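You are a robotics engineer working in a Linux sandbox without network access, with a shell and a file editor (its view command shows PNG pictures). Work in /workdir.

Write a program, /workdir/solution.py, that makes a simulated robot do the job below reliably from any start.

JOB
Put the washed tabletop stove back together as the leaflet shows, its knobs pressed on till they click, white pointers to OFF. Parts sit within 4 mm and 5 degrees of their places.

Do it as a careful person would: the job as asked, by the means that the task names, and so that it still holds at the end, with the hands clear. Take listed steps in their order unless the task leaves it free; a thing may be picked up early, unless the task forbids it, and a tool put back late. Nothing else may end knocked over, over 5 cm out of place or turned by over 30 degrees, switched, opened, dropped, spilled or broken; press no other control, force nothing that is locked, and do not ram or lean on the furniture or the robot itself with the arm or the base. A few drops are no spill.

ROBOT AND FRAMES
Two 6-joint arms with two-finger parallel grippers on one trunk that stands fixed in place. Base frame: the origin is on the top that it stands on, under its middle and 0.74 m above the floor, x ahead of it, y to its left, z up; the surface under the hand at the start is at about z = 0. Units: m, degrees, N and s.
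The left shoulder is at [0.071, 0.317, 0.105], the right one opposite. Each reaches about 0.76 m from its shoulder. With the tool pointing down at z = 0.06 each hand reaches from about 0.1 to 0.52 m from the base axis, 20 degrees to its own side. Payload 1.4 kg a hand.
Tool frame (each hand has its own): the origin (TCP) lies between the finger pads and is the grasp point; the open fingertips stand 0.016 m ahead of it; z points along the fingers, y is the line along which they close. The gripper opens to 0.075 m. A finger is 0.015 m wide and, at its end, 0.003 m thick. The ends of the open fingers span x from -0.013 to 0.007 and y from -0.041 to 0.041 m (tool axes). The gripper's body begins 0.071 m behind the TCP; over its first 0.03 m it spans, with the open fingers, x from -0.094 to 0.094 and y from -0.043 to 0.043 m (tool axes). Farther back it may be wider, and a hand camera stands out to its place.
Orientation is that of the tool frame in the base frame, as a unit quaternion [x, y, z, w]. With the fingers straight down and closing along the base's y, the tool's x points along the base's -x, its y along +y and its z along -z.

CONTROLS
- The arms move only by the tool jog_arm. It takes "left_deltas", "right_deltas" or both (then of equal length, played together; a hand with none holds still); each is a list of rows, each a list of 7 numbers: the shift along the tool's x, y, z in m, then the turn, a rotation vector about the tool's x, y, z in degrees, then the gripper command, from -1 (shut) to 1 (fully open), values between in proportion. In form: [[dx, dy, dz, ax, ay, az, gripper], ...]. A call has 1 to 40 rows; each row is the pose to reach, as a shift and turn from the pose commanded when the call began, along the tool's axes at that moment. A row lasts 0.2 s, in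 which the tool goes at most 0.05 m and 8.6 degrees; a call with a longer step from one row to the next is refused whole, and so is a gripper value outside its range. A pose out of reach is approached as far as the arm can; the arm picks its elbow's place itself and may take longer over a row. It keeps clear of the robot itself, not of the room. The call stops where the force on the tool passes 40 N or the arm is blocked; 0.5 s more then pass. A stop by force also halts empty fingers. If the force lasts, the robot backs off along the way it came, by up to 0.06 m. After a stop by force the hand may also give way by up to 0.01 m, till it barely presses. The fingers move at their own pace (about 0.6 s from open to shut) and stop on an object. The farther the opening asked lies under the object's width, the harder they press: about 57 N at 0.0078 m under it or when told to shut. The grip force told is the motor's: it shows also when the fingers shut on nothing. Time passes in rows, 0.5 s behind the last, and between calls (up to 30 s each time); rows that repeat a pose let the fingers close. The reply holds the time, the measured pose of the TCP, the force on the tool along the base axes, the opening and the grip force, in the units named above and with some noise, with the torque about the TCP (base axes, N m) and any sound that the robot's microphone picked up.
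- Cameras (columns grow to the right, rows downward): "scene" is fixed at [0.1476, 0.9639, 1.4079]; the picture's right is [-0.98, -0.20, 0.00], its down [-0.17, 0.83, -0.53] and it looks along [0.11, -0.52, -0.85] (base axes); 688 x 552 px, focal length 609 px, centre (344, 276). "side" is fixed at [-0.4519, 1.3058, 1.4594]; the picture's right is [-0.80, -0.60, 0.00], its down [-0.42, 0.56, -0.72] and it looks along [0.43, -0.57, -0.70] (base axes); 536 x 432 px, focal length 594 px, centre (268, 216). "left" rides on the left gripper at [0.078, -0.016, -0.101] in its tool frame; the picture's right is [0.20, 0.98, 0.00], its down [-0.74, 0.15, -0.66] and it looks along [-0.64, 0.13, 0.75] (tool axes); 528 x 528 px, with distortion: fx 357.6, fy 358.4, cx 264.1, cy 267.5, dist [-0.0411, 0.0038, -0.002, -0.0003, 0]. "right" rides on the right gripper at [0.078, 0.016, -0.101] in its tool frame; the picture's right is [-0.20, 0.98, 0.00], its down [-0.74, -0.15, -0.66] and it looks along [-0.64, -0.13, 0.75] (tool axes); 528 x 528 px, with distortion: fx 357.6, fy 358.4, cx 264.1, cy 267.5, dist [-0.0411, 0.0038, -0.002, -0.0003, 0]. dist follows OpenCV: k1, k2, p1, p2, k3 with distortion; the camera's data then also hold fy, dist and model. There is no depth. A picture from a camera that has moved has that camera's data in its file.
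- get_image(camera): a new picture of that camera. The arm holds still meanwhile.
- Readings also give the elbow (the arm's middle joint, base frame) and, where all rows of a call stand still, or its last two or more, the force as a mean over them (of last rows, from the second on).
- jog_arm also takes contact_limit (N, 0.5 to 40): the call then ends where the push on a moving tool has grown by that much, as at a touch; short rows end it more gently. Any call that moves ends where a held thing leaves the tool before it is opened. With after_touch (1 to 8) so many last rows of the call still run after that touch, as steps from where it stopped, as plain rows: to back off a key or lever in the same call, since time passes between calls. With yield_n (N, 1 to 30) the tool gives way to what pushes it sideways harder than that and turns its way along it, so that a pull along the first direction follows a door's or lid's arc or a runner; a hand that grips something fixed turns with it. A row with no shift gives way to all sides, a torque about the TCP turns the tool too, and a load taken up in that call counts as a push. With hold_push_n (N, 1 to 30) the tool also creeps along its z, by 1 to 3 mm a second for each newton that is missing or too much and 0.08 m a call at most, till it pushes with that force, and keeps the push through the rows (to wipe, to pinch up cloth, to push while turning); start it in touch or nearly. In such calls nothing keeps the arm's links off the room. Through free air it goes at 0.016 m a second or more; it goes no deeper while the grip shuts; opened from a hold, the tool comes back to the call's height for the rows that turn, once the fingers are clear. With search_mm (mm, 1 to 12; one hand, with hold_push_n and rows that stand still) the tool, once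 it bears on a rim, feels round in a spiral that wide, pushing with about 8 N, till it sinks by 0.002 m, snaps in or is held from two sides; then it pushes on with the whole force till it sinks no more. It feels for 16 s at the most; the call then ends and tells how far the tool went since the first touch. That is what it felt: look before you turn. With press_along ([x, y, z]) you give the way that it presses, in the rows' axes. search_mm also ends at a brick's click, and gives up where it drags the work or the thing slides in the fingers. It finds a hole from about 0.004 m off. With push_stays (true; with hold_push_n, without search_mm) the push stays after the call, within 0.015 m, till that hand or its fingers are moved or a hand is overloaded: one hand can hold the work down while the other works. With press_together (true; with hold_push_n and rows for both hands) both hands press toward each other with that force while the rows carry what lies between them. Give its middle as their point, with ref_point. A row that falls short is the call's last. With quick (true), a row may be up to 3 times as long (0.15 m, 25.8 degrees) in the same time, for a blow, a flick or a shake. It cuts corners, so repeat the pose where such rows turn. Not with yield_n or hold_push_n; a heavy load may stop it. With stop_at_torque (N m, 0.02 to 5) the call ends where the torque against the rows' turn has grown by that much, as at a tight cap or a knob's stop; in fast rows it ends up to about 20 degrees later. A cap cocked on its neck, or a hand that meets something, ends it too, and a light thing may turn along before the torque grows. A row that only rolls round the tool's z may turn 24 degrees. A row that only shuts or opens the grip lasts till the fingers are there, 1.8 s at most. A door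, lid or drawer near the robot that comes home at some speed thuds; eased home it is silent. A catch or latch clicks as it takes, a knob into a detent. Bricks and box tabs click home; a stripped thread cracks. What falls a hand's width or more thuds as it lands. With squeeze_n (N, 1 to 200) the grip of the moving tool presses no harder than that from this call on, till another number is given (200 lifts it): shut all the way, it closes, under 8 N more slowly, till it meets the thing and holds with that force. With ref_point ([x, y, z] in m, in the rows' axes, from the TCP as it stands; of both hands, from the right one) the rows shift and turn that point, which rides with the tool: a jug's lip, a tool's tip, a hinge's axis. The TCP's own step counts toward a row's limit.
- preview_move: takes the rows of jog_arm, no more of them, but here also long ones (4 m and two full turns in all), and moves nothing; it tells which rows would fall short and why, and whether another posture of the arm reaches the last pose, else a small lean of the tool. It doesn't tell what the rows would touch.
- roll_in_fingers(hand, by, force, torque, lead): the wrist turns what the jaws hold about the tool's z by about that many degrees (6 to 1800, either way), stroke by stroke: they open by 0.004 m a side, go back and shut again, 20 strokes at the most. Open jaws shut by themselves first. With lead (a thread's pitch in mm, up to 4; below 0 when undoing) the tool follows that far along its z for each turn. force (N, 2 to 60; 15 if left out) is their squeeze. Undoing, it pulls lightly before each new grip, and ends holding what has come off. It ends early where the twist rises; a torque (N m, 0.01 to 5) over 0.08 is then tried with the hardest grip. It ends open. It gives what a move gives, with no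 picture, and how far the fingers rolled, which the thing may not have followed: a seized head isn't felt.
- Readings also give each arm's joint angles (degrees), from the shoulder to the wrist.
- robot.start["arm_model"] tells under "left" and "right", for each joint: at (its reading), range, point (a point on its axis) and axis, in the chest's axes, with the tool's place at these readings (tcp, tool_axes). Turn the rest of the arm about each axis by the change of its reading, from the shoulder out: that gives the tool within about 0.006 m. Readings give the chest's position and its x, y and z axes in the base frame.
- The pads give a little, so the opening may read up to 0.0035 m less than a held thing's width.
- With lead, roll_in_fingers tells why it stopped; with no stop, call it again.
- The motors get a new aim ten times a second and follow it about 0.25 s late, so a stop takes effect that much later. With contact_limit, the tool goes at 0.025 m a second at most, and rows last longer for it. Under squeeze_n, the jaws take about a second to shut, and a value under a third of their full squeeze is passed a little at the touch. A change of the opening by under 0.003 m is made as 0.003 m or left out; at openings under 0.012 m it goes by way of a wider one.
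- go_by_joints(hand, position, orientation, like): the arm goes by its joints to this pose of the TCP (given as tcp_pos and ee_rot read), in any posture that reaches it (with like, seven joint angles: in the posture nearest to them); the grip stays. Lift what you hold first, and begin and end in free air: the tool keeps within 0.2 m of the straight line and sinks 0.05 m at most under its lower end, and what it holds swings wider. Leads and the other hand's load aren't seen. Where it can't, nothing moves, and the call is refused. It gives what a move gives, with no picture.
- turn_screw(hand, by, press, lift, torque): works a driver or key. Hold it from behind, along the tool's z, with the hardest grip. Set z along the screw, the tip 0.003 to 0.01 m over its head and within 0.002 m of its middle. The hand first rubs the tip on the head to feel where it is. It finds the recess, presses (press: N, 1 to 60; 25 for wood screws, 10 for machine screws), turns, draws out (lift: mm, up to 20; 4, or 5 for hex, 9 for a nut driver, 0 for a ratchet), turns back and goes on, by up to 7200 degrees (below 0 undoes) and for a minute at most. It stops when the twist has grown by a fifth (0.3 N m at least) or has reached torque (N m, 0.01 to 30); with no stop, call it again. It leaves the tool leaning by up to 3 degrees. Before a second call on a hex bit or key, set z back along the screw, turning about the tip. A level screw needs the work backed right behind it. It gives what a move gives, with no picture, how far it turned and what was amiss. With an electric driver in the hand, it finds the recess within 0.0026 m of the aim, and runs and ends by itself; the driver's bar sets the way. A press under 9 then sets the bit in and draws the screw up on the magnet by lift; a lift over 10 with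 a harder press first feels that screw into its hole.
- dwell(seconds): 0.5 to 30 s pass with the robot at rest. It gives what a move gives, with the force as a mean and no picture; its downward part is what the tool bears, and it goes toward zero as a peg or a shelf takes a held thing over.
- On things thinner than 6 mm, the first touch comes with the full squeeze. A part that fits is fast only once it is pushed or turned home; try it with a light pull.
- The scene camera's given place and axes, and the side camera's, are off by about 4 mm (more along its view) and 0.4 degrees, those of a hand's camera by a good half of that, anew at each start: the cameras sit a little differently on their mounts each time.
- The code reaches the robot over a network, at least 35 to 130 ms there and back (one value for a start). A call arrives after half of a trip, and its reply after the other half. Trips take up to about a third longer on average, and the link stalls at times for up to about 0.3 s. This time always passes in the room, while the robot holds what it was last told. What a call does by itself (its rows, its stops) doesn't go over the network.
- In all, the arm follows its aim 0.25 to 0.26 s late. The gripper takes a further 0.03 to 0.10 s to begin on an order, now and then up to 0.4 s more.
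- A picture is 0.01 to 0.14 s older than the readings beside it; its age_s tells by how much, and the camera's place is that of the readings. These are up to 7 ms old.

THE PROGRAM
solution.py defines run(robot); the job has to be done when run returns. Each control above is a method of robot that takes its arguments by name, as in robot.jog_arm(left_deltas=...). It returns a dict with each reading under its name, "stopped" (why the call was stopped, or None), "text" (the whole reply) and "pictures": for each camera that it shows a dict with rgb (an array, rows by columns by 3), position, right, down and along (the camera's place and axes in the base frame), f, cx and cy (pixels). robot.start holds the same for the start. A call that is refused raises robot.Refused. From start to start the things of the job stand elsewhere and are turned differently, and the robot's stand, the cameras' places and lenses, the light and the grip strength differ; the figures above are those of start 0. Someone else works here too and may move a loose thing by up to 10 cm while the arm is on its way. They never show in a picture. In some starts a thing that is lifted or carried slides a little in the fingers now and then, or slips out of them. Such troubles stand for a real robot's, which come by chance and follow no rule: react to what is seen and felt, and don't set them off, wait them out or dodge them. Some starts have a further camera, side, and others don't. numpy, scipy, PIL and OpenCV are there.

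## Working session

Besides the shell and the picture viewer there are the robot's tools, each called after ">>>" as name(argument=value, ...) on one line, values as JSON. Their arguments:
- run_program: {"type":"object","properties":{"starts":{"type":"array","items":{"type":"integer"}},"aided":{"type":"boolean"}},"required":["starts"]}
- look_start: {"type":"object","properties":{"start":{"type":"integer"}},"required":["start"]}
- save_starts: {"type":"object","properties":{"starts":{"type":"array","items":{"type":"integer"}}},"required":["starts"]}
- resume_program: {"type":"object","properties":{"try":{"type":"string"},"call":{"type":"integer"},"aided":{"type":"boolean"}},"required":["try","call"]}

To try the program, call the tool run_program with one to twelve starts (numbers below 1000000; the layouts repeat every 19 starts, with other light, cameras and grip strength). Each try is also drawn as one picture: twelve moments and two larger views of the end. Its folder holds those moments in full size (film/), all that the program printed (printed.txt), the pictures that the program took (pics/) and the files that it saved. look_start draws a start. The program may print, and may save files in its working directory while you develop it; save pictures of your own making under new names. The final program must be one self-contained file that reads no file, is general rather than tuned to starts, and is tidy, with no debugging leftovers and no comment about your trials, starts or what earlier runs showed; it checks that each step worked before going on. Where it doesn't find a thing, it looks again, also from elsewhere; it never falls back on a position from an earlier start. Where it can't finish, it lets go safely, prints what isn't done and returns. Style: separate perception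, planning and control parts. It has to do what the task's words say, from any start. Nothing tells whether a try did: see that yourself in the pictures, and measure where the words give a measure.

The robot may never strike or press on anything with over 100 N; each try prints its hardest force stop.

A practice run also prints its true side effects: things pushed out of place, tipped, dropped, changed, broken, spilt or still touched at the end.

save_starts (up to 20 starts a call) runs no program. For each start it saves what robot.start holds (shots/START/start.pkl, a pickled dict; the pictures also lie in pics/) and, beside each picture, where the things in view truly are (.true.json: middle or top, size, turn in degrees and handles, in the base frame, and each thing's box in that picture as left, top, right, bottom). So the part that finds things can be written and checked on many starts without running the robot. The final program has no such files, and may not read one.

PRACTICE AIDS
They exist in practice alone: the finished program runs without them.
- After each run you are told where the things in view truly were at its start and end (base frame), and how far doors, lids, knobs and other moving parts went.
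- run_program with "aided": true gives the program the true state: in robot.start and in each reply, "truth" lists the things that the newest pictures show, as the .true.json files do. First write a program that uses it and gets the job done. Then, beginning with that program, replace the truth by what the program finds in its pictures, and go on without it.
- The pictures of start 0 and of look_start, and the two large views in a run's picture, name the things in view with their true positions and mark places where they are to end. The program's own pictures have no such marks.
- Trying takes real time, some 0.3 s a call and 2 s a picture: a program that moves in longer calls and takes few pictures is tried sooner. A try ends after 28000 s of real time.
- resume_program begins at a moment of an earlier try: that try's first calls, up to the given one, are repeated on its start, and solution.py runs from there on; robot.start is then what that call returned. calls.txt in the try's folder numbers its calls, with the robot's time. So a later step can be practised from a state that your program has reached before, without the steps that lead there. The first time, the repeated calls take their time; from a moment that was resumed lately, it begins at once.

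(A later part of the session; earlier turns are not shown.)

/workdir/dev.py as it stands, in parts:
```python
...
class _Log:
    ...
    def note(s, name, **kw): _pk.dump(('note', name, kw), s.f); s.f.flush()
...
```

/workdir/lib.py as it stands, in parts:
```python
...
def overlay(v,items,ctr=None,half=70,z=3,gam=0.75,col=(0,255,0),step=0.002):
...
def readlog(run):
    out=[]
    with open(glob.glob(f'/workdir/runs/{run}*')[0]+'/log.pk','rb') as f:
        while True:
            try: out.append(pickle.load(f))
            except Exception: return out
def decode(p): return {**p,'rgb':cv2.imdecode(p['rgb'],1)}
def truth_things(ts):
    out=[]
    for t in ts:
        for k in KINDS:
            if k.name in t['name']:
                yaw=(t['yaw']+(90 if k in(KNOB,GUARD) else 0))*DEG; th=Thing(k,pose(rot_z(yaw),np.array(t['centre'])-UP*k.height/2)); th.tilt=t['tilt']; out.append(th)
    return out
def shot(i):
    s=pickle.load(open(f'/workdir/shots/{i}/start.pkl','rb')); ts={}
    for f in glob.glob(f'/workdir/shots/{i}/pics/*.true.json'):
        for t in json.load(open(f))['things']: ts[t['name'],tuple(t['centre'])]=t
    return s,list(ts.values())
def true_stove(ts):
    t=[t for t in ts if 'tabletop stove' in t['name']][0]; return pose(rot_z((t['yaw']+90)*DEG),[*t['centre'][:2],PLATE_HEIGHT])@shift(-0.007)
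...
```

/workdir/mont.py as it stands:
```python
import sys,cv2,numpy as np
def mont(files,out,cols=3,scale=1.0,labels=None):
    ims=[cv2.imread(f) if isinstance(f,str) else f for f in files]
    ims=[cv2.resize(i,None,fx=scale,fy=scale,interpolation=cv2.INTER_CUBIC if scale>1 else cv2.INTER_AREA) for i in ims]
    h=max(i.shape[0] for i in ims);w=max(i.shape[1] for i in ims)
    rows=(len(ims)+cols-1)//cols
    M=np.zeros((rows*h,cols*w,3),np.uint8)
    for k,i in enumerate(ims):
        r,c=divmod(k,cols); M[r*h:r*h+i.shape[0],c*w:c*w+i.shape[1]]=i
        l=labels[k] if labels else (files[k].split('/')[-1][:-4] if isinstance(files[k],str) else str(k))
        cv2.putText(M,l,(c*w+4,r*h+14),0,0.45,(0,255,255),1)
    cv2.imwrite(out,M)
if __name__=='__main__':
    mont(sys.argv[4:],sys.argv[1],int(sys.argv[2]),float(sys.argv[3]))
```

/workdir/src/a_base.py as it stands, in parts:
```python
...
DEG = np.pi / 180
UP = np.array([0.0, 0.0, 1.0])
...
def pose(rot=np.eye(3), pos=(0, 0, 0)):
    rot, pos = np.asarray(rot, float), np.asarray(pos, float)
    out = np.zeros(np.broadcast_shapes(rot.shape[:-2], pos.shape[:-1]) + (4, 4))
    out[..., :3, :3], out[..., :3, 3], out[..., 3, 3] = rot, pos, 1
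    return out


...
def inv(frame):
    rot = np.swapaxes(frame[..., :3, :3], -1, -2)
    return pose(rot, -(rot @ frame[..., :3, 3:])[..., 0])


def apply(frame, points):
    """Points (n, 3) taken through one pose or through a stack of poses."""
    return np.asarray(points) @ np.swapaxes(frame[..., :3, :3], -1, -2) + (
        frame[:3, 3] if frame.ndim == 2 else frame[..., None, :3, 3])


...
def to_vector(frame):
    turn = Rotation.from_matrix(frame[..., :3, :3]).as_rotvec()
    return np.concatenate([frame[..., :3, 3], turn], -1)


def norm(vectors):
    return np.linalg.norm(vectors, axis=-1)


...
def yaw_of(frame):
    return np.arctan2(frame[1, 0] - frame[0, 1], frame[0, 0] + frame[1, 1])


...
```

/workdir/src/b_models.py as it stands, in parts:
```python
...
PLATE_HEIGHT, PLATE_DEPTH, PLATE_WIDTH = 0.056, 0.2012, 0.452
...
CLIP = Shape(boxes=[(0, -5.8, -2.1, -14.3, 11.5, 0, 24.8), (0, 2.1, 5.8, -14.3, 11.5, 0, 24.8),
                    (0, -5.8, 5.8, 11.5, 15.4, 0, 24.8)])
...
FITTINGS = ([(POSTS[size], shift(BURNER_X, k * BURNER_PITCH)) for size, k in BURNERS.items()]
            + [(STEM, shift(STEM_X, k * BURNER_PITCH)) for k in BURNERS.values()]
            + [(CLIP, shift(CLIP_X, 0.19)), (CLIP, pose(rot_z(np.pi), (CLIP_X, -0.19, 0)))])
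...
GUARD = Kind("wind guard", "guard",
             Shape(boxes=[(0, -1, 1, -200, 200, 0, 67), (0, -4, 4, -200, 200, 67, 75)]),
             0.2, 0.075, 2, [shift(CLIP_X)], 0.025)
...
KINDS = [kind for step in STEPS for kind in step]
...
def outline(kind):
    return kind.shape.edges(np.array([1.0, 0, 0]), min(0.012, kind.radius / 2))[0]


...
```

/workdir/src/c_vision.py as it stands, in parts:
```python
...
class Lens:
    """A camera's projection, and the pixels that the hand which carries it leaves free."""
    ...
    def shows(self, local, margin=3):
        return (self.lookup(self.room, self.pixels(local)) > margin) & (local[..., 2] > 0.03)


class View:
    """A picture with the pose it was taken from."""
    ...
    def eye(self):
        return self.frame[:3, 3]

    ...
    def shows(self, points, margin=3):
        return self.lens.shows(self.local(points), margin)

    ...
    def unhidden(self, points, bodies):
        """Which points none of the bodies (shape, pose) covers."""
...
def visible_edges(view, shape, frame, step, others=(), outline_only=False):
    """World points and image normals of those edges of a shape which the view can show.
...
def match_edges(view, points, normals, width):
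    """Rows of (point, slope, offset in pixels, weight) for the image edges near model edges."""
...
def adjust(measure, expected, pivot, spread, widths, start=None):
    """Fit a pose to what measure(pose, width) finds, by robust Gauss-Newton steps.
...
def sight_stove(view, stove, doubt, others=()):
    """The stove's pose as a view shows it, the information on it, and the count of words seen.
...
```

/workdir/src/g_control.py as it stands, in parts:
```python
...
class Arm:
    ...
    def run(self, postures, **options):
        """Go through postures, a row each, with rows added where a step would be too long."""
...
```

```bash
cd /workdir; cat lib.py; cat plan.py; ls runs; ls runs/010_start56 runs/010_start56/film
```

```text
import glob,sys,os,pickle,json,time
for _f in sorted(glob.glob('/workdir/src/[a-z]_*.py')): exec(compile(open(_f).read(),_f,'exec'))
from mont import mont
np.set_printoptions(precision=2,suppress=True,linewidth=180)
def bgr(a): return np.ascontiguousarray(a[...,::-1]).astype('u1')
def overlay(v,items,ctr=None,half=70,z=3,gam=0.75,col=(0,255,0),step=0.002):
    if ctr is None: x0=y0=0; size=tuple(int(k*z) for k in v.lens.size)
    else: x0,y0=(np.round(v.project(np.array(ctr)))-half).astype(int); size=(int(2*half*z),)*2
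    A=np.array([[z,0,-(x0-0.5)*z-0.5],[0,z,-(y0-0.5)*z-0.5]],float)
    im=cv2.warpAffine(bgr((v.rgb/255.)**gam*255),A,size,flags=cv2.INTER_CUBIC)
    for it in items:
        P,_=visible_edges(v,it[0],it[1],step)
        for p in v.project(P)@A[:,:2].T+A[:,2]: cv2.circle(im,tuple(np.round(p).astype(int)),1 if z>1.5 else 0,it[2] if len(it)>2 else col,-1)
    return im
def read_pose(d,h): return pose(Rotation.from_quat(d[h+'_ee_rot']).as_matrix(),d[h+'_tcp_pos'])
def oldlog(run):
    L=pickle.load(open(f'/workdir/runs/{run}/log.pkl','rb')); out=[]
    mounts={h:inv(read_pose(L[0],h))@camera_pose(L[0]['pics'][h]) for h in SIDE}
    for d in L:
        if 'left_tcp_pos' in d: last=d
        if d['kind']=='pic' and d['cam'] in SIDE:
            h=d['cam']; out.append((h,inverse(SIDE[h],read_pose(last,h)),d['pics'][h],last[h+'_gripper_width']))
    return L[0],mounts,out
def readlog(run):
    out=[]
    with open(glob.glob(f'/workdir/runs/{run}*')[0]+'/log.pk','rb') as f:
        while True:
            try: out.append(pickle.load(f))
            except Exception: return out
def decode(p): return {**p,'rgb':cv2.imdecode(p['rgb'],1)}
def truth_things(ts):
    out=[]
    for t in ts:
        for k in KINDS:
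            if k.name in t['name']:
                yaw=(t['yaw']+(90 if k in(KNOB,GUARD) else 0))*DEG; th=Thing(k,pose(rot_z(yaw),np.array(t['centre'])-UP*k.height/2)); th.tilt=t['tilt']; out.append(th)
    return out
def shot(i):
    s=pickle.load(open(f'/workdir/shots/{i}/start.pkl','rb')); ts={}
    for f in glob.glob(f'/workdir/shots/{i}/pics/*.true.json'):
        for t in json.load(open(f))['things']: ts[t['name'],tuple(t['centre'])]=t
    return s,list(ts.values())
def true_stove(ts):
    t=[t for t in ts if 'tabletop stove' in t['name']][0]; return pose(rot_z((t['yaw']+90)*DEG),[*t['centre'][:2],PLATE_HEIGHT])@shift(-0.007)
def dataset(run):
    L=readlog(run); cal=[e[2] for e in L if e[0]=='note' and e[1]=='cal'][0]; V=[]; ts={}
    for e in L:
        if e[0]=='get_image' or e[0]=='start':
            for t in e[2].get('truth',[]): ts[t['name'],tuple(t['centre'])]=t
        if e[0]=='get_image': last=e[2]
        if e[0]=='note' and e[1]=='view':
            n=e[2]; h=n['arm']; p=decode(last['pictures'][h]); m=ArmModel(SIDE[h],cal['mounts'][h],cal['errors'][h])
            v=View(p,Lens(p,m.mount,n['width']),n['frame']); v.tag=n['tag']; v.arm=h; V.append(v)
    ts=list(ts.values()); fix=cal['stove']@inv(true_stove(ts)); th=truth_things(ts)
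    for t in th: t.frame=(fix if run.startswith('008') else shift(*(cal['stove']-true_stove(ts))[:3,3]))@t.frame
    return cal,V,th
RUNS=['008_start3']+[f'009_start{i}' for i in (39,40,42,43,47,53)]
from lib import *
s0,_=shot(0); mounts={h:inv(read_pose(s0,h))@camera_pose(s0['pictures'][h]) for h in SIDE}
def spaces(S,things,without):
    B=fixtures(S)+[(t.kind.shape,t.frame) for t in things if t is not without]
    return {h:Space(ArmModel(SIDE[h],mounts[h]),B,np.array([[0,-SIDE[h],5.]]),0.05) for h in SIDE}
for i in range(int(sys.argv[1]),19,2):
    s,ts=shot(i); S=true_stove(ts); th=truth_things(ts)+[Thing(KNOB,pose(rot_z(i*1.3),[*k,0])) for k in pickle.load(open('extra_knobs.pkl','rb'))[i]]; out=[]; t0=time.time()
    for step in STEPS:
        todo=sorted([(k,j) for k in step for j in range(len(k.seats))],key=lambda kj:kj[0].seats[kj[1]][1,3]*(-1 if kj[0].family in('bowl','cover') else 1))
        for k,j in todo:
            seat=S@k.seats[j]; txt=''
            for _ in range(3):
                c=[t for t in th if t.kind is k and t.seat is None]
                if not c: txt='?'; break
                P=[]
                for t in c:
                    if k.family in('bowl','support'): stops=[S@x for n,x in enumerate(k.seats) if n!=j]
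                    elif k is GUARD: stops=[]
                    else: stops=[S@pose(rot_z(a*DEG),(-0.066,y,0)) for y in(-.073,.073) for a in(range(0,360,45) if k is KNOB else[0])]
                    stops=[x for x in stops if not any(o.kind.family==k.family and norm((o.frame-x)[:3,3])<0.03 for o in th)]
                    p=plan_transfer(spaces(S,th,t),t,seat,stops)
                    if p: P.append((p.cost,p,t))
                if not P: txt+='FAIL'+str([t.frame[:2,3].round(2).tolist() for t in c]); t=c[0]; t.frame=seat; t.seat=j; break
                _,p,t=min(P,key=lambda x:x[0]); t.frame=p.target; txt+='%s%.0f%s/%.0f'%(p.arm[0],np.arccos(-p.tool[2,2])/DEG,'s' if k is KNOB and p.width>0.02 else '',p.cost)+('' if p.final else '>')
                if p.final: t.seat=j; break
            out.append(txt)
        out.append('|')
    print(i,'%.2f'%S[1,3],' '.join(out),'%.0fs'%(time.time()-t0))
002_start1
003_start0
004_start0
004_start11
004_start19
005_start0
006_start0
006_start4
007_start0
008_start3
009_start39
009_start40
009_start42
009_start43
009_start44
009_start47
009_start48
009_start51
009_start53
010_start28
010_start56
runs/010_start56:
calls.txt
film
film.png
log.pk
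pics
printed.txt
solution.py

runs/010_start56/film:
00_0s.png
01_40s.png
02_63s.png
03_109s.png
04_142s.png
05_218s.png
06_276s.png
07_394s.png
08_489s.png
09_682s.png
10_799s.png
11_933s.png
```

View /workdir/runs/010_start56/film.png

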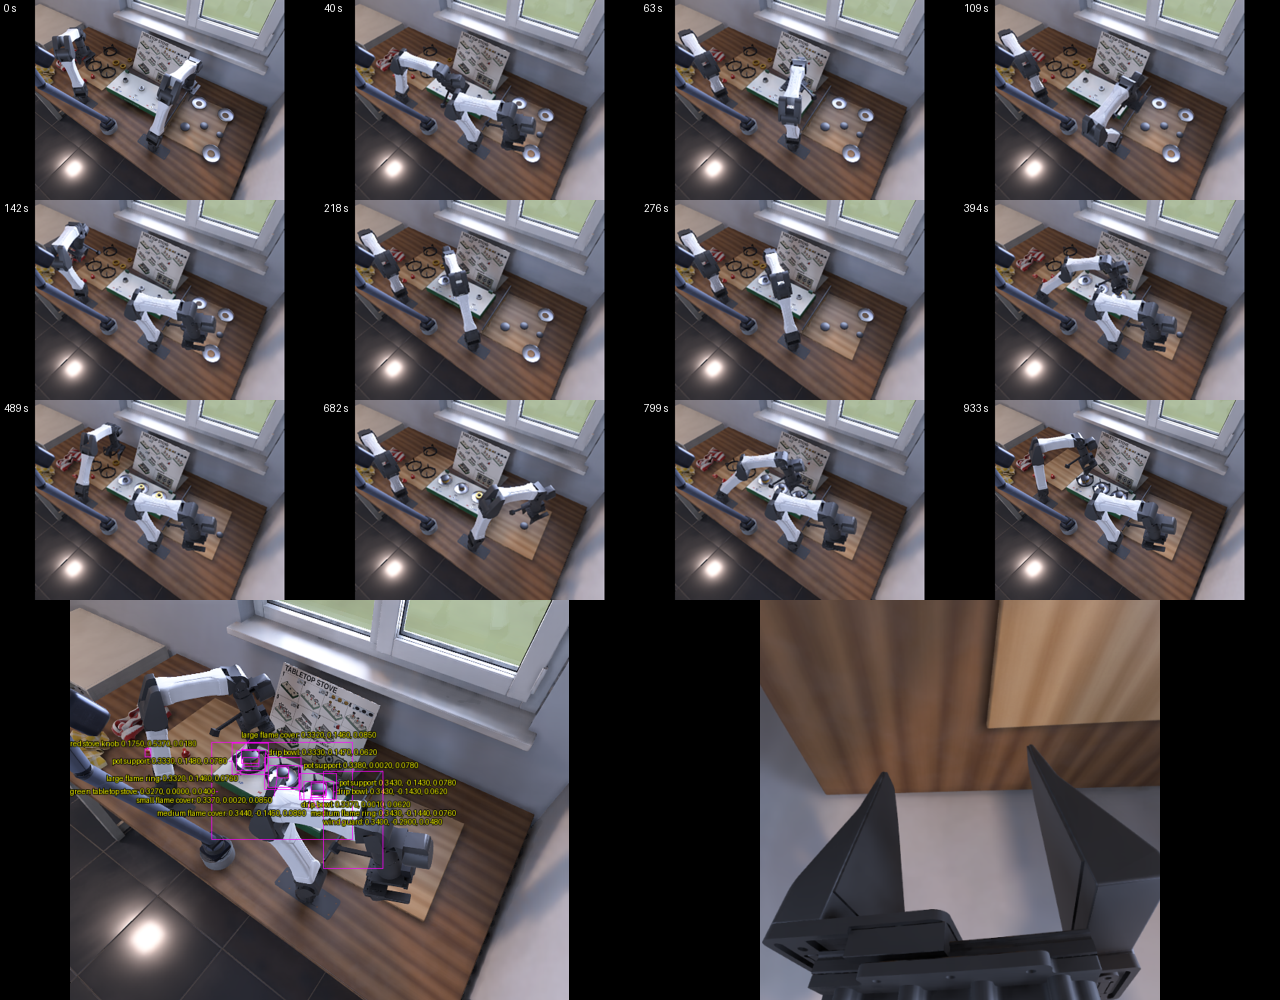

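```bash
cd /workdir; cat runs/010_start56/printed.txt; ls start0/pics; ls v | head -50
```

```text
lacking [] 16 call 62
   down drip bowl [0.8 0.9 0.6]
   rests 0.7 [-0.3  1.8 -0.6] [ 0.1 -0.2  0. ]
   down drip bowl [-0.   1.1 -0.7]
   rests 0.71 [-1.2  0.9 -1. ] [-0.2  2.1  0.2]
   down drip bowl [ 0.4  1.4 -0.8]
   rests 0.73 [-1.   0.7 -0.6] [-0.9  1.1  0.2]
   down medium flame ring [-0.3 -0.3  1.4]
   rests 0.89 [-1.6  2.7  1.6] [ 0.5 -0.1  0. ]
   down small flame ring [-0.7 -0.8  0.1]
   rests 0.91 [-1.6  1.9  0.9] [ 0.7 -1.   0.1]
   down large flame ring [ 0.2  0.  10.3]
   rests 0.92 [-1.4  0.3  1.3] [ 1.1  0.1 -0.1]
   down large flame cover [-0.5  0.7  0.1]
   rests 0.88 [-1.4 -0.7 -0.5] [-0.   0.2  0. ]
   down small flame cover [-0.5 -1.3  5.6]
   rests 0.79 [0.  0.9 0.1] [ 0.9  0.1 -0. ]
   down medium flame cover [-0.5 -0.3  5.2]
   rests 0.7 [-1.3 -0.2  1.9] [-4.3 -0.2  0.1]
   down pot support [-0.   0.8  2.7]
   rests 0.74 [ 1.3  2.8 -0.5] [0.2 0.2 0.2]
   down pot support [ 0.4 -0.1  0.5]
   rests 0.76 [-2.2  0.5 -0.4] [-0.1  0.3  0.1]
   down pot support [ 0.3 -0.3  0.6]
   rests 0.75 [-0.3  1.6 -0.5] [0.1 0.1 0.2]
cpu 70 calls 403 clock 933.3
000_left.json
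000_left.png
000_right.json
000_right.png
000_scene.json
000_scene.png
000_side.json
000_side.png
a.png
b.png
c.png
m0.png
m12.png
m18.png
m6.png
```

```bash
cd /workdir; export OMP_NUM_THREADS=1; cat mont.py; cat >> lib.py <<'E'
def runviews(run):
    L=readlog(run); V=[]; s=L[0][2]
    for e in L:
        if e[0]=='get_image': last=e[2]
        if e[0]=='note' and e[1]=='view':
            n=e[2]; h=n['arm']; p=decode(last['pictures'][h]); v=View(p,Lens(p,n['mount'],n['width']),n['frame']); v.note=n; v.n=n['n']; v.tag=n['tag']; v.arm=h; v.truth=last.get('truth'); V.append(v)
    return L,V
E
cat > t.py <<'E'
from lib import *
L,V=runviews('010_start56')
g=[t for t in V[-1].note['things'] if t[0]=='wind guard'][0][1]; print(g)
print([t for t in L[0][2]['truth'] if 'guard' in t['name']])
ims=[]
for v in V:
    P=apply(g,outline(GUARD)); s=v.shows(P).mean()
    if s>0.45: print(v.n,v.tag,v.arm,round(s,2),v.eye.round(2)); ims.append(overlay(v,[],z=1))
cv2.imwrite('v/a.png',mont(ims[:6],3))
E
python3 t.py
```

```text
import sys,cv2,numpy as np
def mont(files,out,cols=3,scale=1.0,labels=None):
    ims=[cv2.imread(f) if isinstance(f,str) else f for f in files]
    ims=[cv2.resize(i,None,fx=scale,fy=scale,interpolation=cv2.INTER_CUBIC if scale>1 else cv2.INTER_AREA) for i in ims]
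    h=max(i.shape[0] for i in ims);w=max(i.shape[1] for i in ims)
    rows=(len(ims)+cols-1)//cols
    M=np.zeros((rows*h,cols*w,3),np.uint8)
    for k,i in enumerate(ims):
        r,c=divmod(k,cols); M[r*h:r*h+i.shape[0],c*w:c*w+i.shape[1]]=i
        l=labels[k] if labels else (files[k].split('/')[-1][:-4] if isinstance(files[k],str) else str(k))
        cv2.putText(M,l,(c*w+4,r*h+14),0,0.45,(0,255,255),1)
    cv2.imwrite(out,M)
if __name__=='__main__':
    mont(sys.argv[4:],sys.argv[1],int(sys.argv[2]),float(sys.argv[3]))
[[-0.08 -1.    0.    0.36]
 [ 1.   -0.08  0.   -0.29]
 [ 0.    0.    1.    0.01]
 [ 0.    0.    0.    1.  ]]
[{'name': 'wind guard', 'centre': [0.34, -0.29, 0.048], 'size': [0.4, 0.008, 0.075], 'yaw': 4.0, 'tilt': 2, 'foot_top_z': [0.01, 0.085]}]
10 calibrate left 0.64 [0.25 0.29 0.26]
20 calibrate left 0.63 [0.09 0.24 0.24]
31 calibrate right 0.62 [ 0.12 -0.24  0.24]
35 calibrate right 0.66 [ 0.04 -0.21  0.24]
43 sweep right 0.67 [ 0.25 -0.51  0.24]
49 sweep right 0.86 [ 0.11 -0.28  0.26]
162 place left 0.47 [ 0.26 -0.05  0.19]
174 look_at left 0.64 [ 0.27 -0.05  0.2 ]
349 look_at left 0.69 [ 0.26 -0.05  0.21]Traceback (most recent call last):
  File "/workdir/t.py", line 9, in <module>
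    cv2.imwrite('v/a.png',mont(ims[:6],3))
                          ~~~~^^^^^^^^^^^
  File "/workdir/mont.py", line 12, in mont
    cv2.imwrite(out,M)
    ~~~~~~~~~~~^^^^^^^
cv2.error: OpenCV(4.12.0) :-1: error: (-5:Bad argument) in function 'imwrite'
> Overload resolution failed:
>  - Expected 'filename' to be a str or path-like object
>  - Expected 'filename' to be a str or path-like object
```

```bash
cd /workdir; export OMP_NUM_THREADS=1; sed -i "s#cv2.imwrite('v/a.png',mont(ims\[:6\],3))#mont([ims[k] for k in (0,3,4,5,7,8)],'v/a.png',3)#" t.py; python3 t.py >/dev/null
```

```text
(no output)
```

View /workdir/v/a.png

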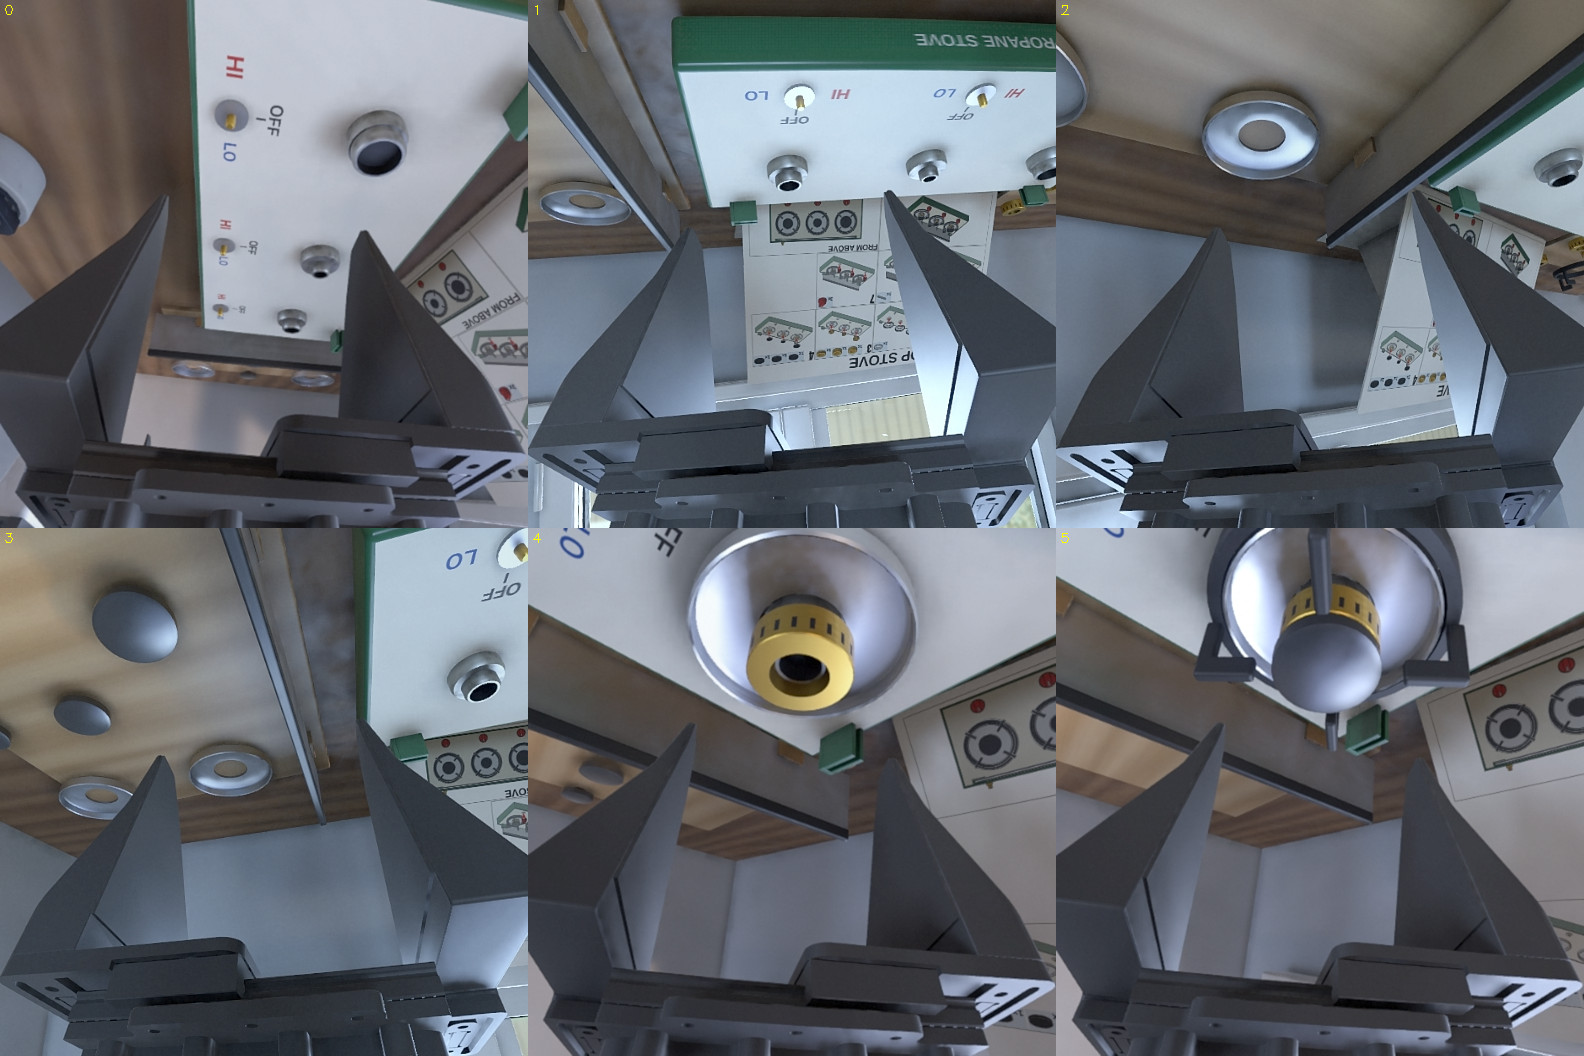

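```bash
cd /workdir; export OMP_NUM_THREADS=1; cat > t.py <<'E'
from lib import *
K={k.name:k for k in KINDS}
ims=[]
for run in('010_start56','010_start28'):
  L,V=runviews(run); T={}
  for e in L:
    if e[0]=='note' and e[1]=='track': T[e[2]['n']]=e[2]
  for v in V:
    if v.tag!='place': continue
    tr=T[v.n]; kind=K[tr['kind']]; S=v.note['stove']; held=tr['frame']
    things=[(K[a],f,s) for a,f,s in v.note['things'] if s is not None]
    fit_=[(sh,S@p) for sh,p in FITTINGS]
    under={'cover':'ring','support':'bowl'}.get(kind.family)
    c=[(k.shape,f) for k,f,s in things if k.family==under] if under else fit_[:3]
    g=min(c,key=lambda x:norm((x[1]-held)[:2,3]))
    cov=[(kind.shape,held)]+[(k.shape,f) for k,f,s in things if f is not g[1]]+[x for x in fit_ if x[1] is not g[1]]
    def m(fr,w): return match_edges(v,*visible_edges(v,g[0],fr,0.002,cov),w)
    f0=pose(pos=g[1][:3,3])
    if under: f0=pose(pos=[*g[1][:2,3],PLATE_HEIGHT+(0.012 if under=='ring' else 0)])
    fr,info=adjust(m,f0,f0,[0.002,0.002,0.0015,0.005,0.005,0.005],(5,3,2,1.2,1,1))
    fo=m(fr,1.1); sc=(fo[:,7]*np.exp(-0.5*(fo[:,6]/1.1)**2)).sum()/(len(fo)+3)
    nom=min([S@s for s in kind.seats],key=lambda s:norm((s-held)[:2,3]))
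    sd=np.sqrt(np.diag(np.linalg.inv(info[:3,:3]+np.eye(3)/0.002**2)))*1e3
    lean=np.arccos(-v.note['tool'][2,2])/DEG
    print(run[-2:],v.n,v.arm[0],'%-18s'%kind.name,'lean %2.0f'%lean,'n',len(fo),'sc %.2f'%sc,'d',((fr-f0)[:3,3]*1e3).round(1),'vs nominal',((fr-nom)[:2,3]*1e3).round(1),'sd',sd.round(1))
    if run[-2:]=='56': ims.append(overlay(v,[(g[0],fr),(kind.shape,held,(0,0,255))],ctr=fr[:3,3]+UP*0.025,half=130,z=1.5))
mont(ims[:12],'v/a.png',4)
E
python3 t.py; cat runs/010_start28/printed.txt | grep down
```

```text
56 78 r drip bowl          lean 23 n 31 sc 0.62 d [-0.8 -0.2 -0.3] vs nominal [-0.8 -0.2] sd [0.7 1.5 1.2]
56 105 r drip bowl          lean  7 n 50 sc 0.85 d [-0.9  0.7 -0.3] vs nominal [-0.9  0.7] sd [1.2 0.4 1.4]
56 136 r drip bowl          lean  8 n 44 sc 0.80 d [-0.3  1.1  0.2] vs nominal [-0.3  1.1] sd [1.3 0.3 1.4]
56 162 l medium flame ring  lean 24 n 167 sc 0.54 d [-0.6  1.3 -0.2] vs nominal [-0.6  1.3] sd [0.4 0.5 0.7]
56 187 l small flame ring   lean 16 n 135 sc 0.60 d [-0.4  0.6 -0.2] vs nominal [-0.4  0.6] sd [0.5 0.4 0.8]
56 216 l large flame ring   lean  1 n 105 sc 0.56 d [ 0.   1.5 -0.2] vs nominal [0.  1.5] sd [0.6 0.2 1.5]
56 242 r large flame cover  lean 29 n 184 sc 0.91 d [-1.6 -1.6  0.1] vs nominal [-2.5 -0.6] sd [0.2 0.2 0.3]
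56 275 r small flame cover  lean 16 n 124 sc 0.89 d [-2.7 -1.2  0.5] vs nominal [-2.3  1.3] sd [0.3 0.4 0.6]
56 302 r medium flame cover lean  7 n 113 sc 0.87 d [-3.  -0.7  0.4] vs nominal [-1.6  2.1] sd [0.3 0.3 0.9]
56 335 l pot support        lean 14 n 267 sc 0.66 d [ 3.2  0.9 -0.7] vs nominal [2.  1.2] sd [0.2 0.2 0.3]
56 362 l pot support        lean  6 n 231 sc 0.62 d [ 1.3 -2.3 -0.2] vs nominal [ 0.6 -3.6] sd [0.3 0.3 0.4]
56 389 l pot support        lean  2 n 165 sc 0.66 d [ 3.  -3.   0.2] vs nominal [ 1.4 -2.1] sd [0.3 0.3 0.5]
28 89 r drip bowl          lean 25 n 28 sc 0.56 d [-0.6 -1.6 -0.6] vs nominal [-0.6 -1.6] sd [0.5 1.1 1.5]
28 116 r drip bowl          lean  8 n 67 sc 0.79 d [-0.3 -0.1 -0.2] vs nominal [-0.3 -0.1] sd [0.3 0.9 1.2]
28 147 r drip bowl          lean  2 n 101 sc 0.78 d [-0.5 -0.3  0.5] vs nominal [-0.5 -0.3] sd [0.7 0.2 1. ]
28 181 l medium flame ring  lean 16 n 136 sc 0.69 d [-1.1  0.  -0.2] vs nominal [-1.1  0. ] sd [0.3 0.5 0.8]
28 214 l small flame ring   lean 39 n 133 sc 0.63 d [-0.5  0.6 -0.4] vs nominal [-0.5  0.6] sd [0.5 0.5 0.5]
28 241 l large flame ring   lean 23 n 96 sc 0.62 d [ 0.6 -0.3 -0.3] vs nominal [ 0.6 -0.3] sd [0.2 0.5 1.6]
28 268 r large flame cover  lean 29 n 188 sc 0.89 d [ 2.9 -1.7  0.5] vs nominal [ 1.5 -1.9] sd [0.2 0.2 0.3]
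28 293 r small flame cover  lean  7 n 103 sc 0.85 d [ 0.9 -1.3  0.8] vs nominal [ 0.2 -0.8] sd [0.3 0.3 0.9]
28 320 r medium flame cover lean  1 n 100 sc 0.87 d [-1.1 -3.1  0.4] vs nominal [-1.2 -1. ] sd [0.2 0.3 1. ]
28 351 l pot support        lean  6 n 225 sc 0.62 d [ 0.5  0.4 -2. ] vs nominal [ 0.8 -1.7] sd [0.2 0.3 0.4]
28 379 l pot support        lean  2 n 195 sc 0.70 d [ 2.2 -2.  -0.3] vs nominal [ 2.6 -1.8] sd [0.2 0.3 0.5]
28 426 l pot support        lean 27 n 315 sc 0.72 d [-0.3 -1.2 -1.5] vs nominal [-0.6 -0.5] sd [0.2 0.2 0.3]
   down drip bowl [ 1.8 -0.3  0.9]
   down drip bowl [0.6 0.5 1.5]
   down drip bowl [-0.1  1.2 -0.4]
   down medium flame ring [-0.4 -1.1  0.9]
   down small flame ring [ 0.6  0.6 -0.8]
   down large flame ring [ 1.2 -1.2  1.5]
   down large flame cover [0.3 0.1 1.5]
   down small flame cover [-0.1 -0.1  0.8]
   down medium flame cover [1.1 0.3 0.2]
   down pot support [-0.7  0.8  1.5]
   down pot support [-0.4 -0.2  1.4]
   down pot support [-0.1 -0.6  0.8]
```

View /workdir/v/a.png

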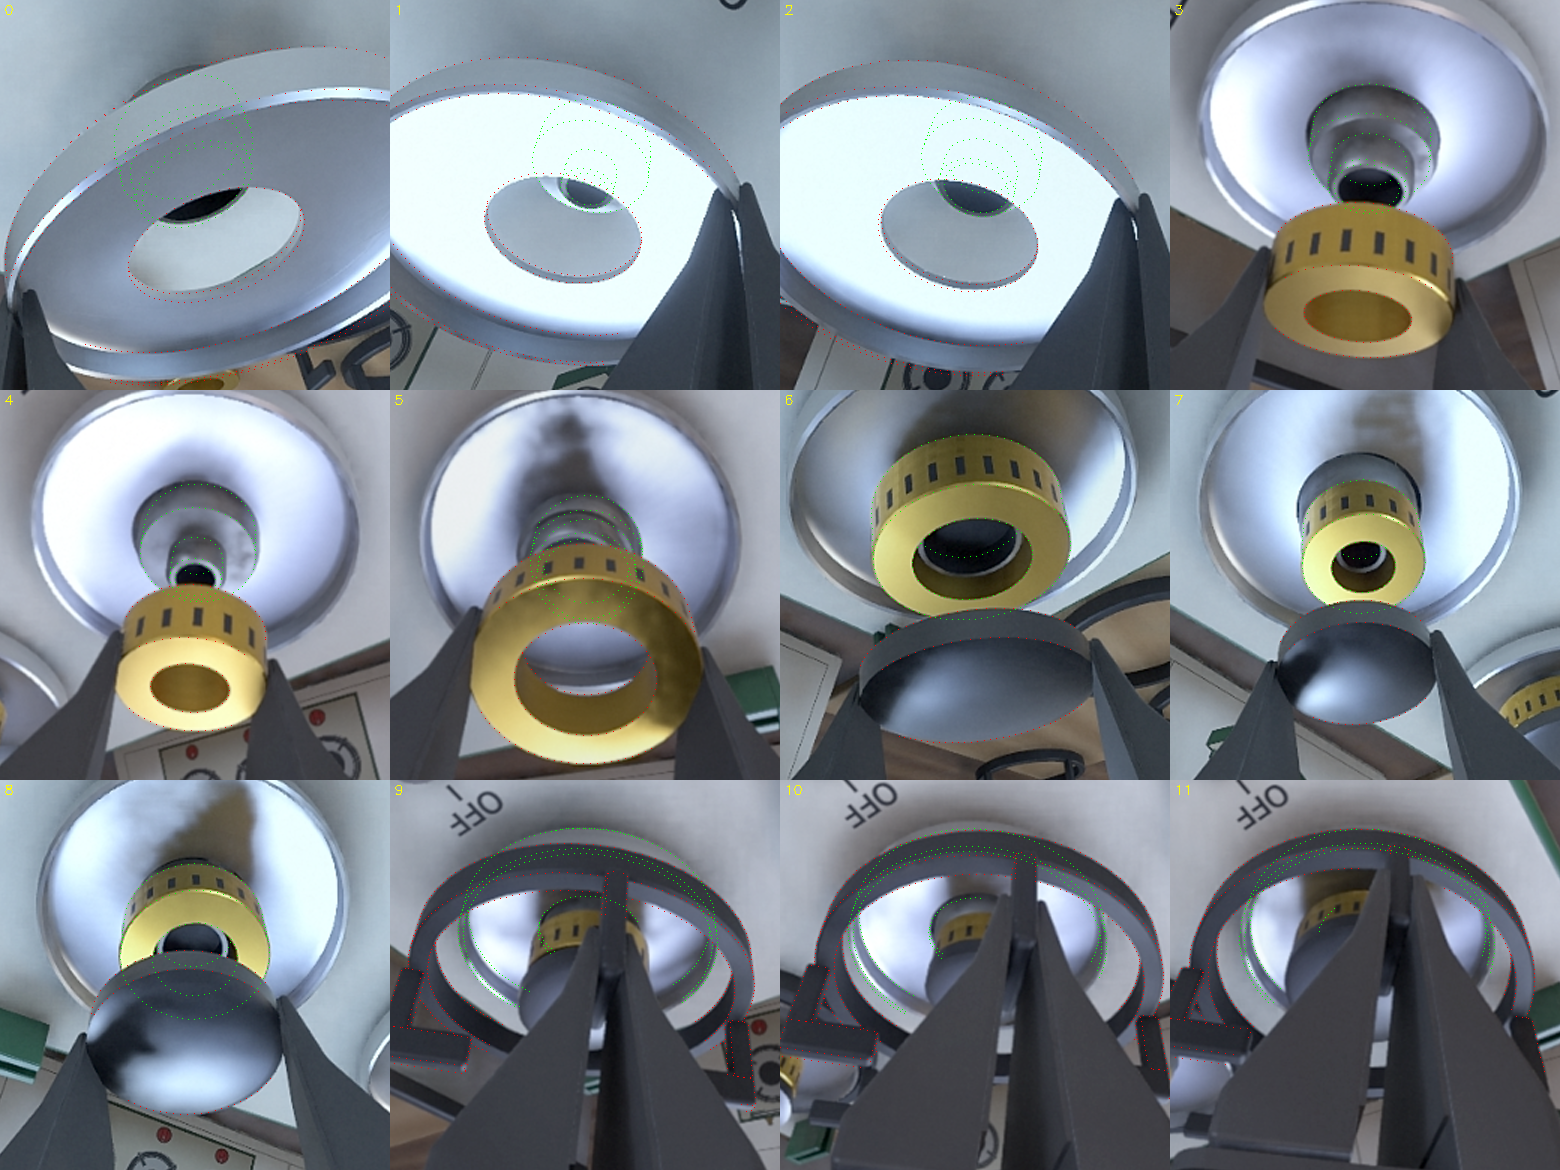

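```bash
cd /workdir; export OMP_NUM_THREADS=1; cat > t.py <<'E'
from lib import *
L,V=runviews('010_start56')
print([ (k,v) for k,v in L[20][2].items() if k not in('truth','pictures')] if L[20][0]!='note' else [ (k,v) for k,v in L[21][2].items() if k not in('truth','pictures')])
ims=[]
for v in V:
    S=v.note['stove']
    for sh,p in FITTINGS[6:]+FITTINGS[3:4]:
        c=(S@p)[:3,3]+UP*0.01
        if v.shows(c,25) and v.unhidden(np.array([c+UP*0.02]),[(K.shape,f) for a,f,s in v.note['things'] for K in KINDS if K.name==a])[0]: ims.append((norm(c-v.eye),sh is CLIP,v,c))
a=sorted([x for x in ims if x[1]],key=lambda x:x[0])[:8]+sorted([x for x in ims if not x[1]],key=lambda x:x[0])[:4]
print([round(x[0],2) for x in a])
mont([overlay(v,[],ctr=c,half=40,z=4.5) for _,_,v,c in a],'v/a.png',4)
for i in range(19):
    s,ts=shot(i); S=true_stove(ts); g=[t for t in ts if 'guard' in t['name']]
    print(i,S[:2,3],round(yaw_of(S)/DEG),[(t['centre'],t['yaw'],t['tilt']) for t in g][:1])
E
python3 t.py
```

```text
[('stopped', None), ('text', 'taken'), ('taken', '')]
[np.float64(0.23), np.float64(0.23), np.float64(0.24), np.float64(0.24), np.float64(0.25), np.float64(0.26), np.float64(0.26), np.float64(0.33), np.float64(0.18), np.float64(0.19), np.float64(0.21), np.float64(0.22)]
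0 [0.31 0.1 ] 0 [([0.388, -0.198, 0.048], -2.0, 2)]
1 [0.3 0. ] 3 [([0.396, -0.287, 0.048], 0.0, 2)]
2 [0.32 0.  ] 5 [([0.39, -0.281, 0.048], 0.0, 2)]
3 [ 0.32 -0.2 ] 4 [([0.393, -0.484, 0.048], -1.0, 2)]
4 [0.31 0.06] 2 [([0.399, -0.216, 0.048], 0.0, 2)]
5 [ 0.32 -0.1 ] 4 [([0.398, -0.42, 0.048], -3.0, 2)]
6 [0.26 0.09] 2 [([0.331, -0.188, 0.048], 1.0, 2)]
7 [0.31 0.1 ] 0 [([0.388, -0.18, 0.048], -1.0, 2)]
8 [0.31 0.1 ] 2 [([0.393, -0.199, 0.048], 1.0, 2)]
9 [0.26 0.05] 0 [([0.346, -0.219, 0.048], 1.0, 2)]
10 [0.31 0.1 ] 1 [([0.396, -0.194, 0.048], 0.0, 2)]
11 [0.32 0.1 ] 2 [([0.38, -0.179, 0.048], 2.0, 2)]
12 [0.25 0.04] -2 [([0.34, -0.231, 0.048], 0.0, 2)]
13 [0.33 0.14] -1 [([0.384, -0.14, 0.048], -1.0, 2)]
14 [ 0.26 -0.  ] 1 [([0.343, -0.288, 0.048], 1.0, 2)]
15 [0.31 0.06] -1 [([0.399, -0.244, 0.048], -2.0, 2)]
16 [0.33 0.05] -1 [([0.392, -0.246, 0.048], 2.0, 2)]
17 [0.26 0.05] 3 [([0.341, -0.245, 0.048], 1.0, 2)]
18 [ 0.32 -0.  ] 2 [([0.34, -0.29, 0.048], 4.0, 2)]
```

View /workdir/v/a.png

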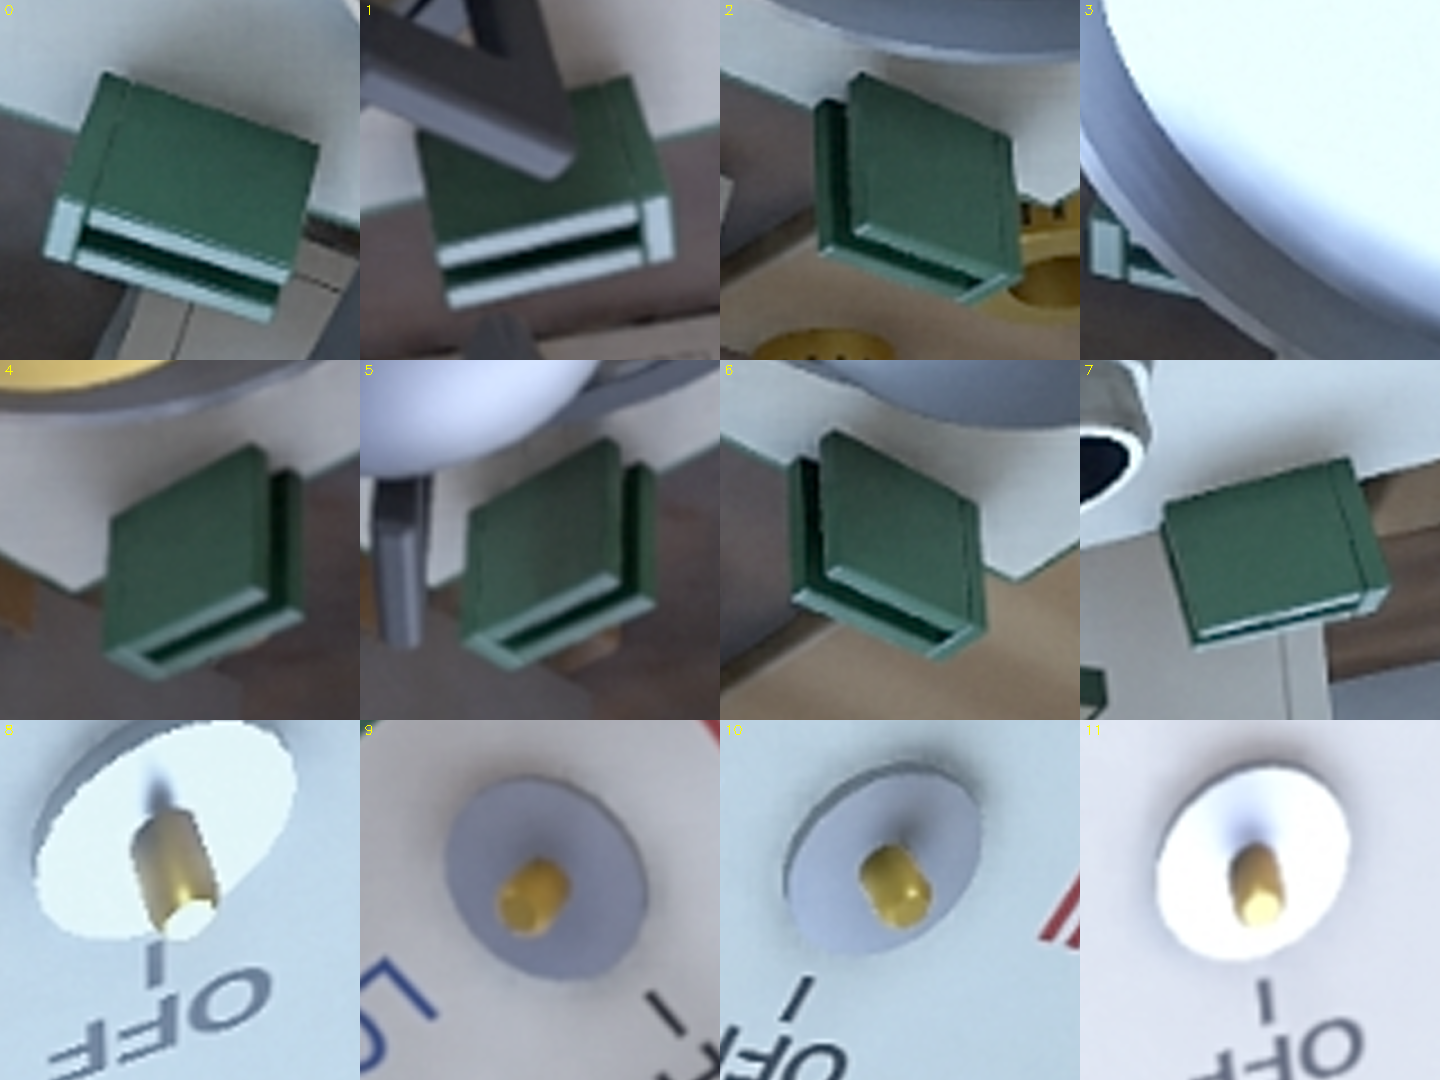

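```bash
cd /workdir; export OMP_NUM_THREADS=1; cat > t.py <<'E'
from lib import *
K={k.name:k for k in KINDS}
for run in('010_start56','010_start28'):
  L,V=runviews(run); T={}
  for e in L:
    if e[0]=='note' and e[1]=='track': T[e[2]['n']]=e[2]
    if e[0]!='note' and e[2].get('truth'): 
        if any('tabletop' in t['name'] for t in e[2]['truth']): tr_=e[2]['truth']
  TS=true_stove(tr_)
  for v in V:
    if v.tag!='place': continue
    tr=T[v.n]; kind=K[tr['kind']]; S=v.note['stove']; held=tr['frame']
    cov=[(kind.shape,held)]+[(K[a].shape,f) for a,f,s in v.note['things'] if s is not None]
    nom=min(kind.seats,key=lambda s:norm((S@s-held)[:2,3]))
    fr,info,w=sight_stove(v,S,0.0016,cov)
    fin=[t for t in truth_things(tr_) if t.kind is kind]; fin=min(fin,key=lambda t:norm((t.frame-TS@nom)[:2,3]))
    print(run[-2:],v.n,v.arm[0],'%-18s'%kind.name,'words',w,'d',((fr@nom-S@nom)[:3,3]*1e3).round(1),'rot',(to_vector(inv(S)@fr)[3:]/DEG).round(2),'true off',((fin.frame-TS@nom)[:2,3]*1e3).round(1))
E
python3 t.py
```

```text
56 78 r drip bowl          words 0 d [-1.8 -0.1 -0.8] rot [-0.05  0.13  0.14] true off [0.1 1.1]
56 105 r drip bowl          words 5 d [-1.1  0.7 -0. ] rot [-0.06  0.08  0.23] true off [-1.   0.6]
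56 136 r drip bowl          words 4 d [-0.4  1.2  0.2] rot [-0.07  0.06  0.26] true off [-0.1  2.1]
56 162 l medium flame ring  words 2 d [ 1.5  0.8 -0.2] rot [-0.05 -0.    0.04] true off [-0.1  1.1]
56 187 l small flame ring   words 3 d [ 0.   0.4 -0.6] rot [-0.01  0.02 -0.01] true off [0.  0.6]
56 216 l large flame ring   words 1 d [-0.5 -1.5 -0.6] rot [-0.03  0.06 -0.12] true off [-0.9  0.1]
56 242 r large flame cover  words 0 d [-2.  -0.3 -0.7] rot [-0.09  0.06  0.18] true off [-0.9  0.1]
56 275 r small flame cover  words 4 d [-1.7  0.9 -0.1] rot [-0.01  0.17  0.26] true off [-1.   1.6]
56 302 r medium flame cover words 0 d [-0.3  1.8  0. ] rot [-0.02 -0.07  0.28] true off [0.9 0.1]
56 335 l pot support        words 3 d [2.9 1.3 0.5] rot [-0.07 -0.19  0.24] true off [-0.1  2.1]
56 362 l pot support        words 4 d [-0.5 -0.7  0.5] rot [-0.05 -0.04 -0.1 ] true off [0.  1.6]
56 389 l pot support        words 5 d [-0.5 -1.7  0.4] rot [ 0.01 -0.17 -0.11] true off [0.1 2.1]
28 89 r drip bowl          words 0 d [ 0.2 -0.1 -0.3] rot [-0.1   0.02 -0.01] true off [0.  0.4]
28 116 r drip bowl          words 0 d [-0.4 -0.4  0.2] rot [ 0.02  0.01 -0.04] true off [1. 0.]
28 147 r drip bowl          words 5 d [-0.1 -0.1  0.4] rot [ 0.   -0.03  0.08] true off [0.  0.6]
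28 181 l medium flame ring  words 2 d [-1.  -0.1 -0.4] rot [-0.02  0.08 -0.13] true off [ 0.  -0.4]
28 214 l small flame ring   words 1 d [-0.3  0.4 -0.5] rot [ 0.12 -0.02  0.09] true off [1. 0.]
28 241 l large flame ring   words 3 d [-1.1 -1.4 -0.3] rot [-0.06  0.19 -0.08] true off [ 1.  -0.6]
28 268 r large flame cover  words 0 d [ 1.8 -1.7 -0.3] rot [-0.12 -0.07 -0.23] true off [1.  0.4]
28 293 r small flame cover  words 1 d [-0.1 -0.5  0.4] rot [-0.05  0.02 -0.08] true off [1. 0.]
28 320 r medium flame cover words 5 d [ 0.  -0.1  0.8] rot [-0.07  0.02  0.13] true off [1.  0.6]
28 351 l pot support        words 3 d [ 0.7  0.3 -0. ] rot [-0.03 -0.11 -0.13] true off [-1.  -0.4]
28 379 l pot support        words 3 d [ 0.3 -0.7  0.2] rot [-0.07  0.01 -0.11] true off [0. 1.]
28 426 l pot support        words 3 d [-1.  -1.2 -0.1] rot [ 0.06 -0.09 -0.04] true off [1.  0.4]
```

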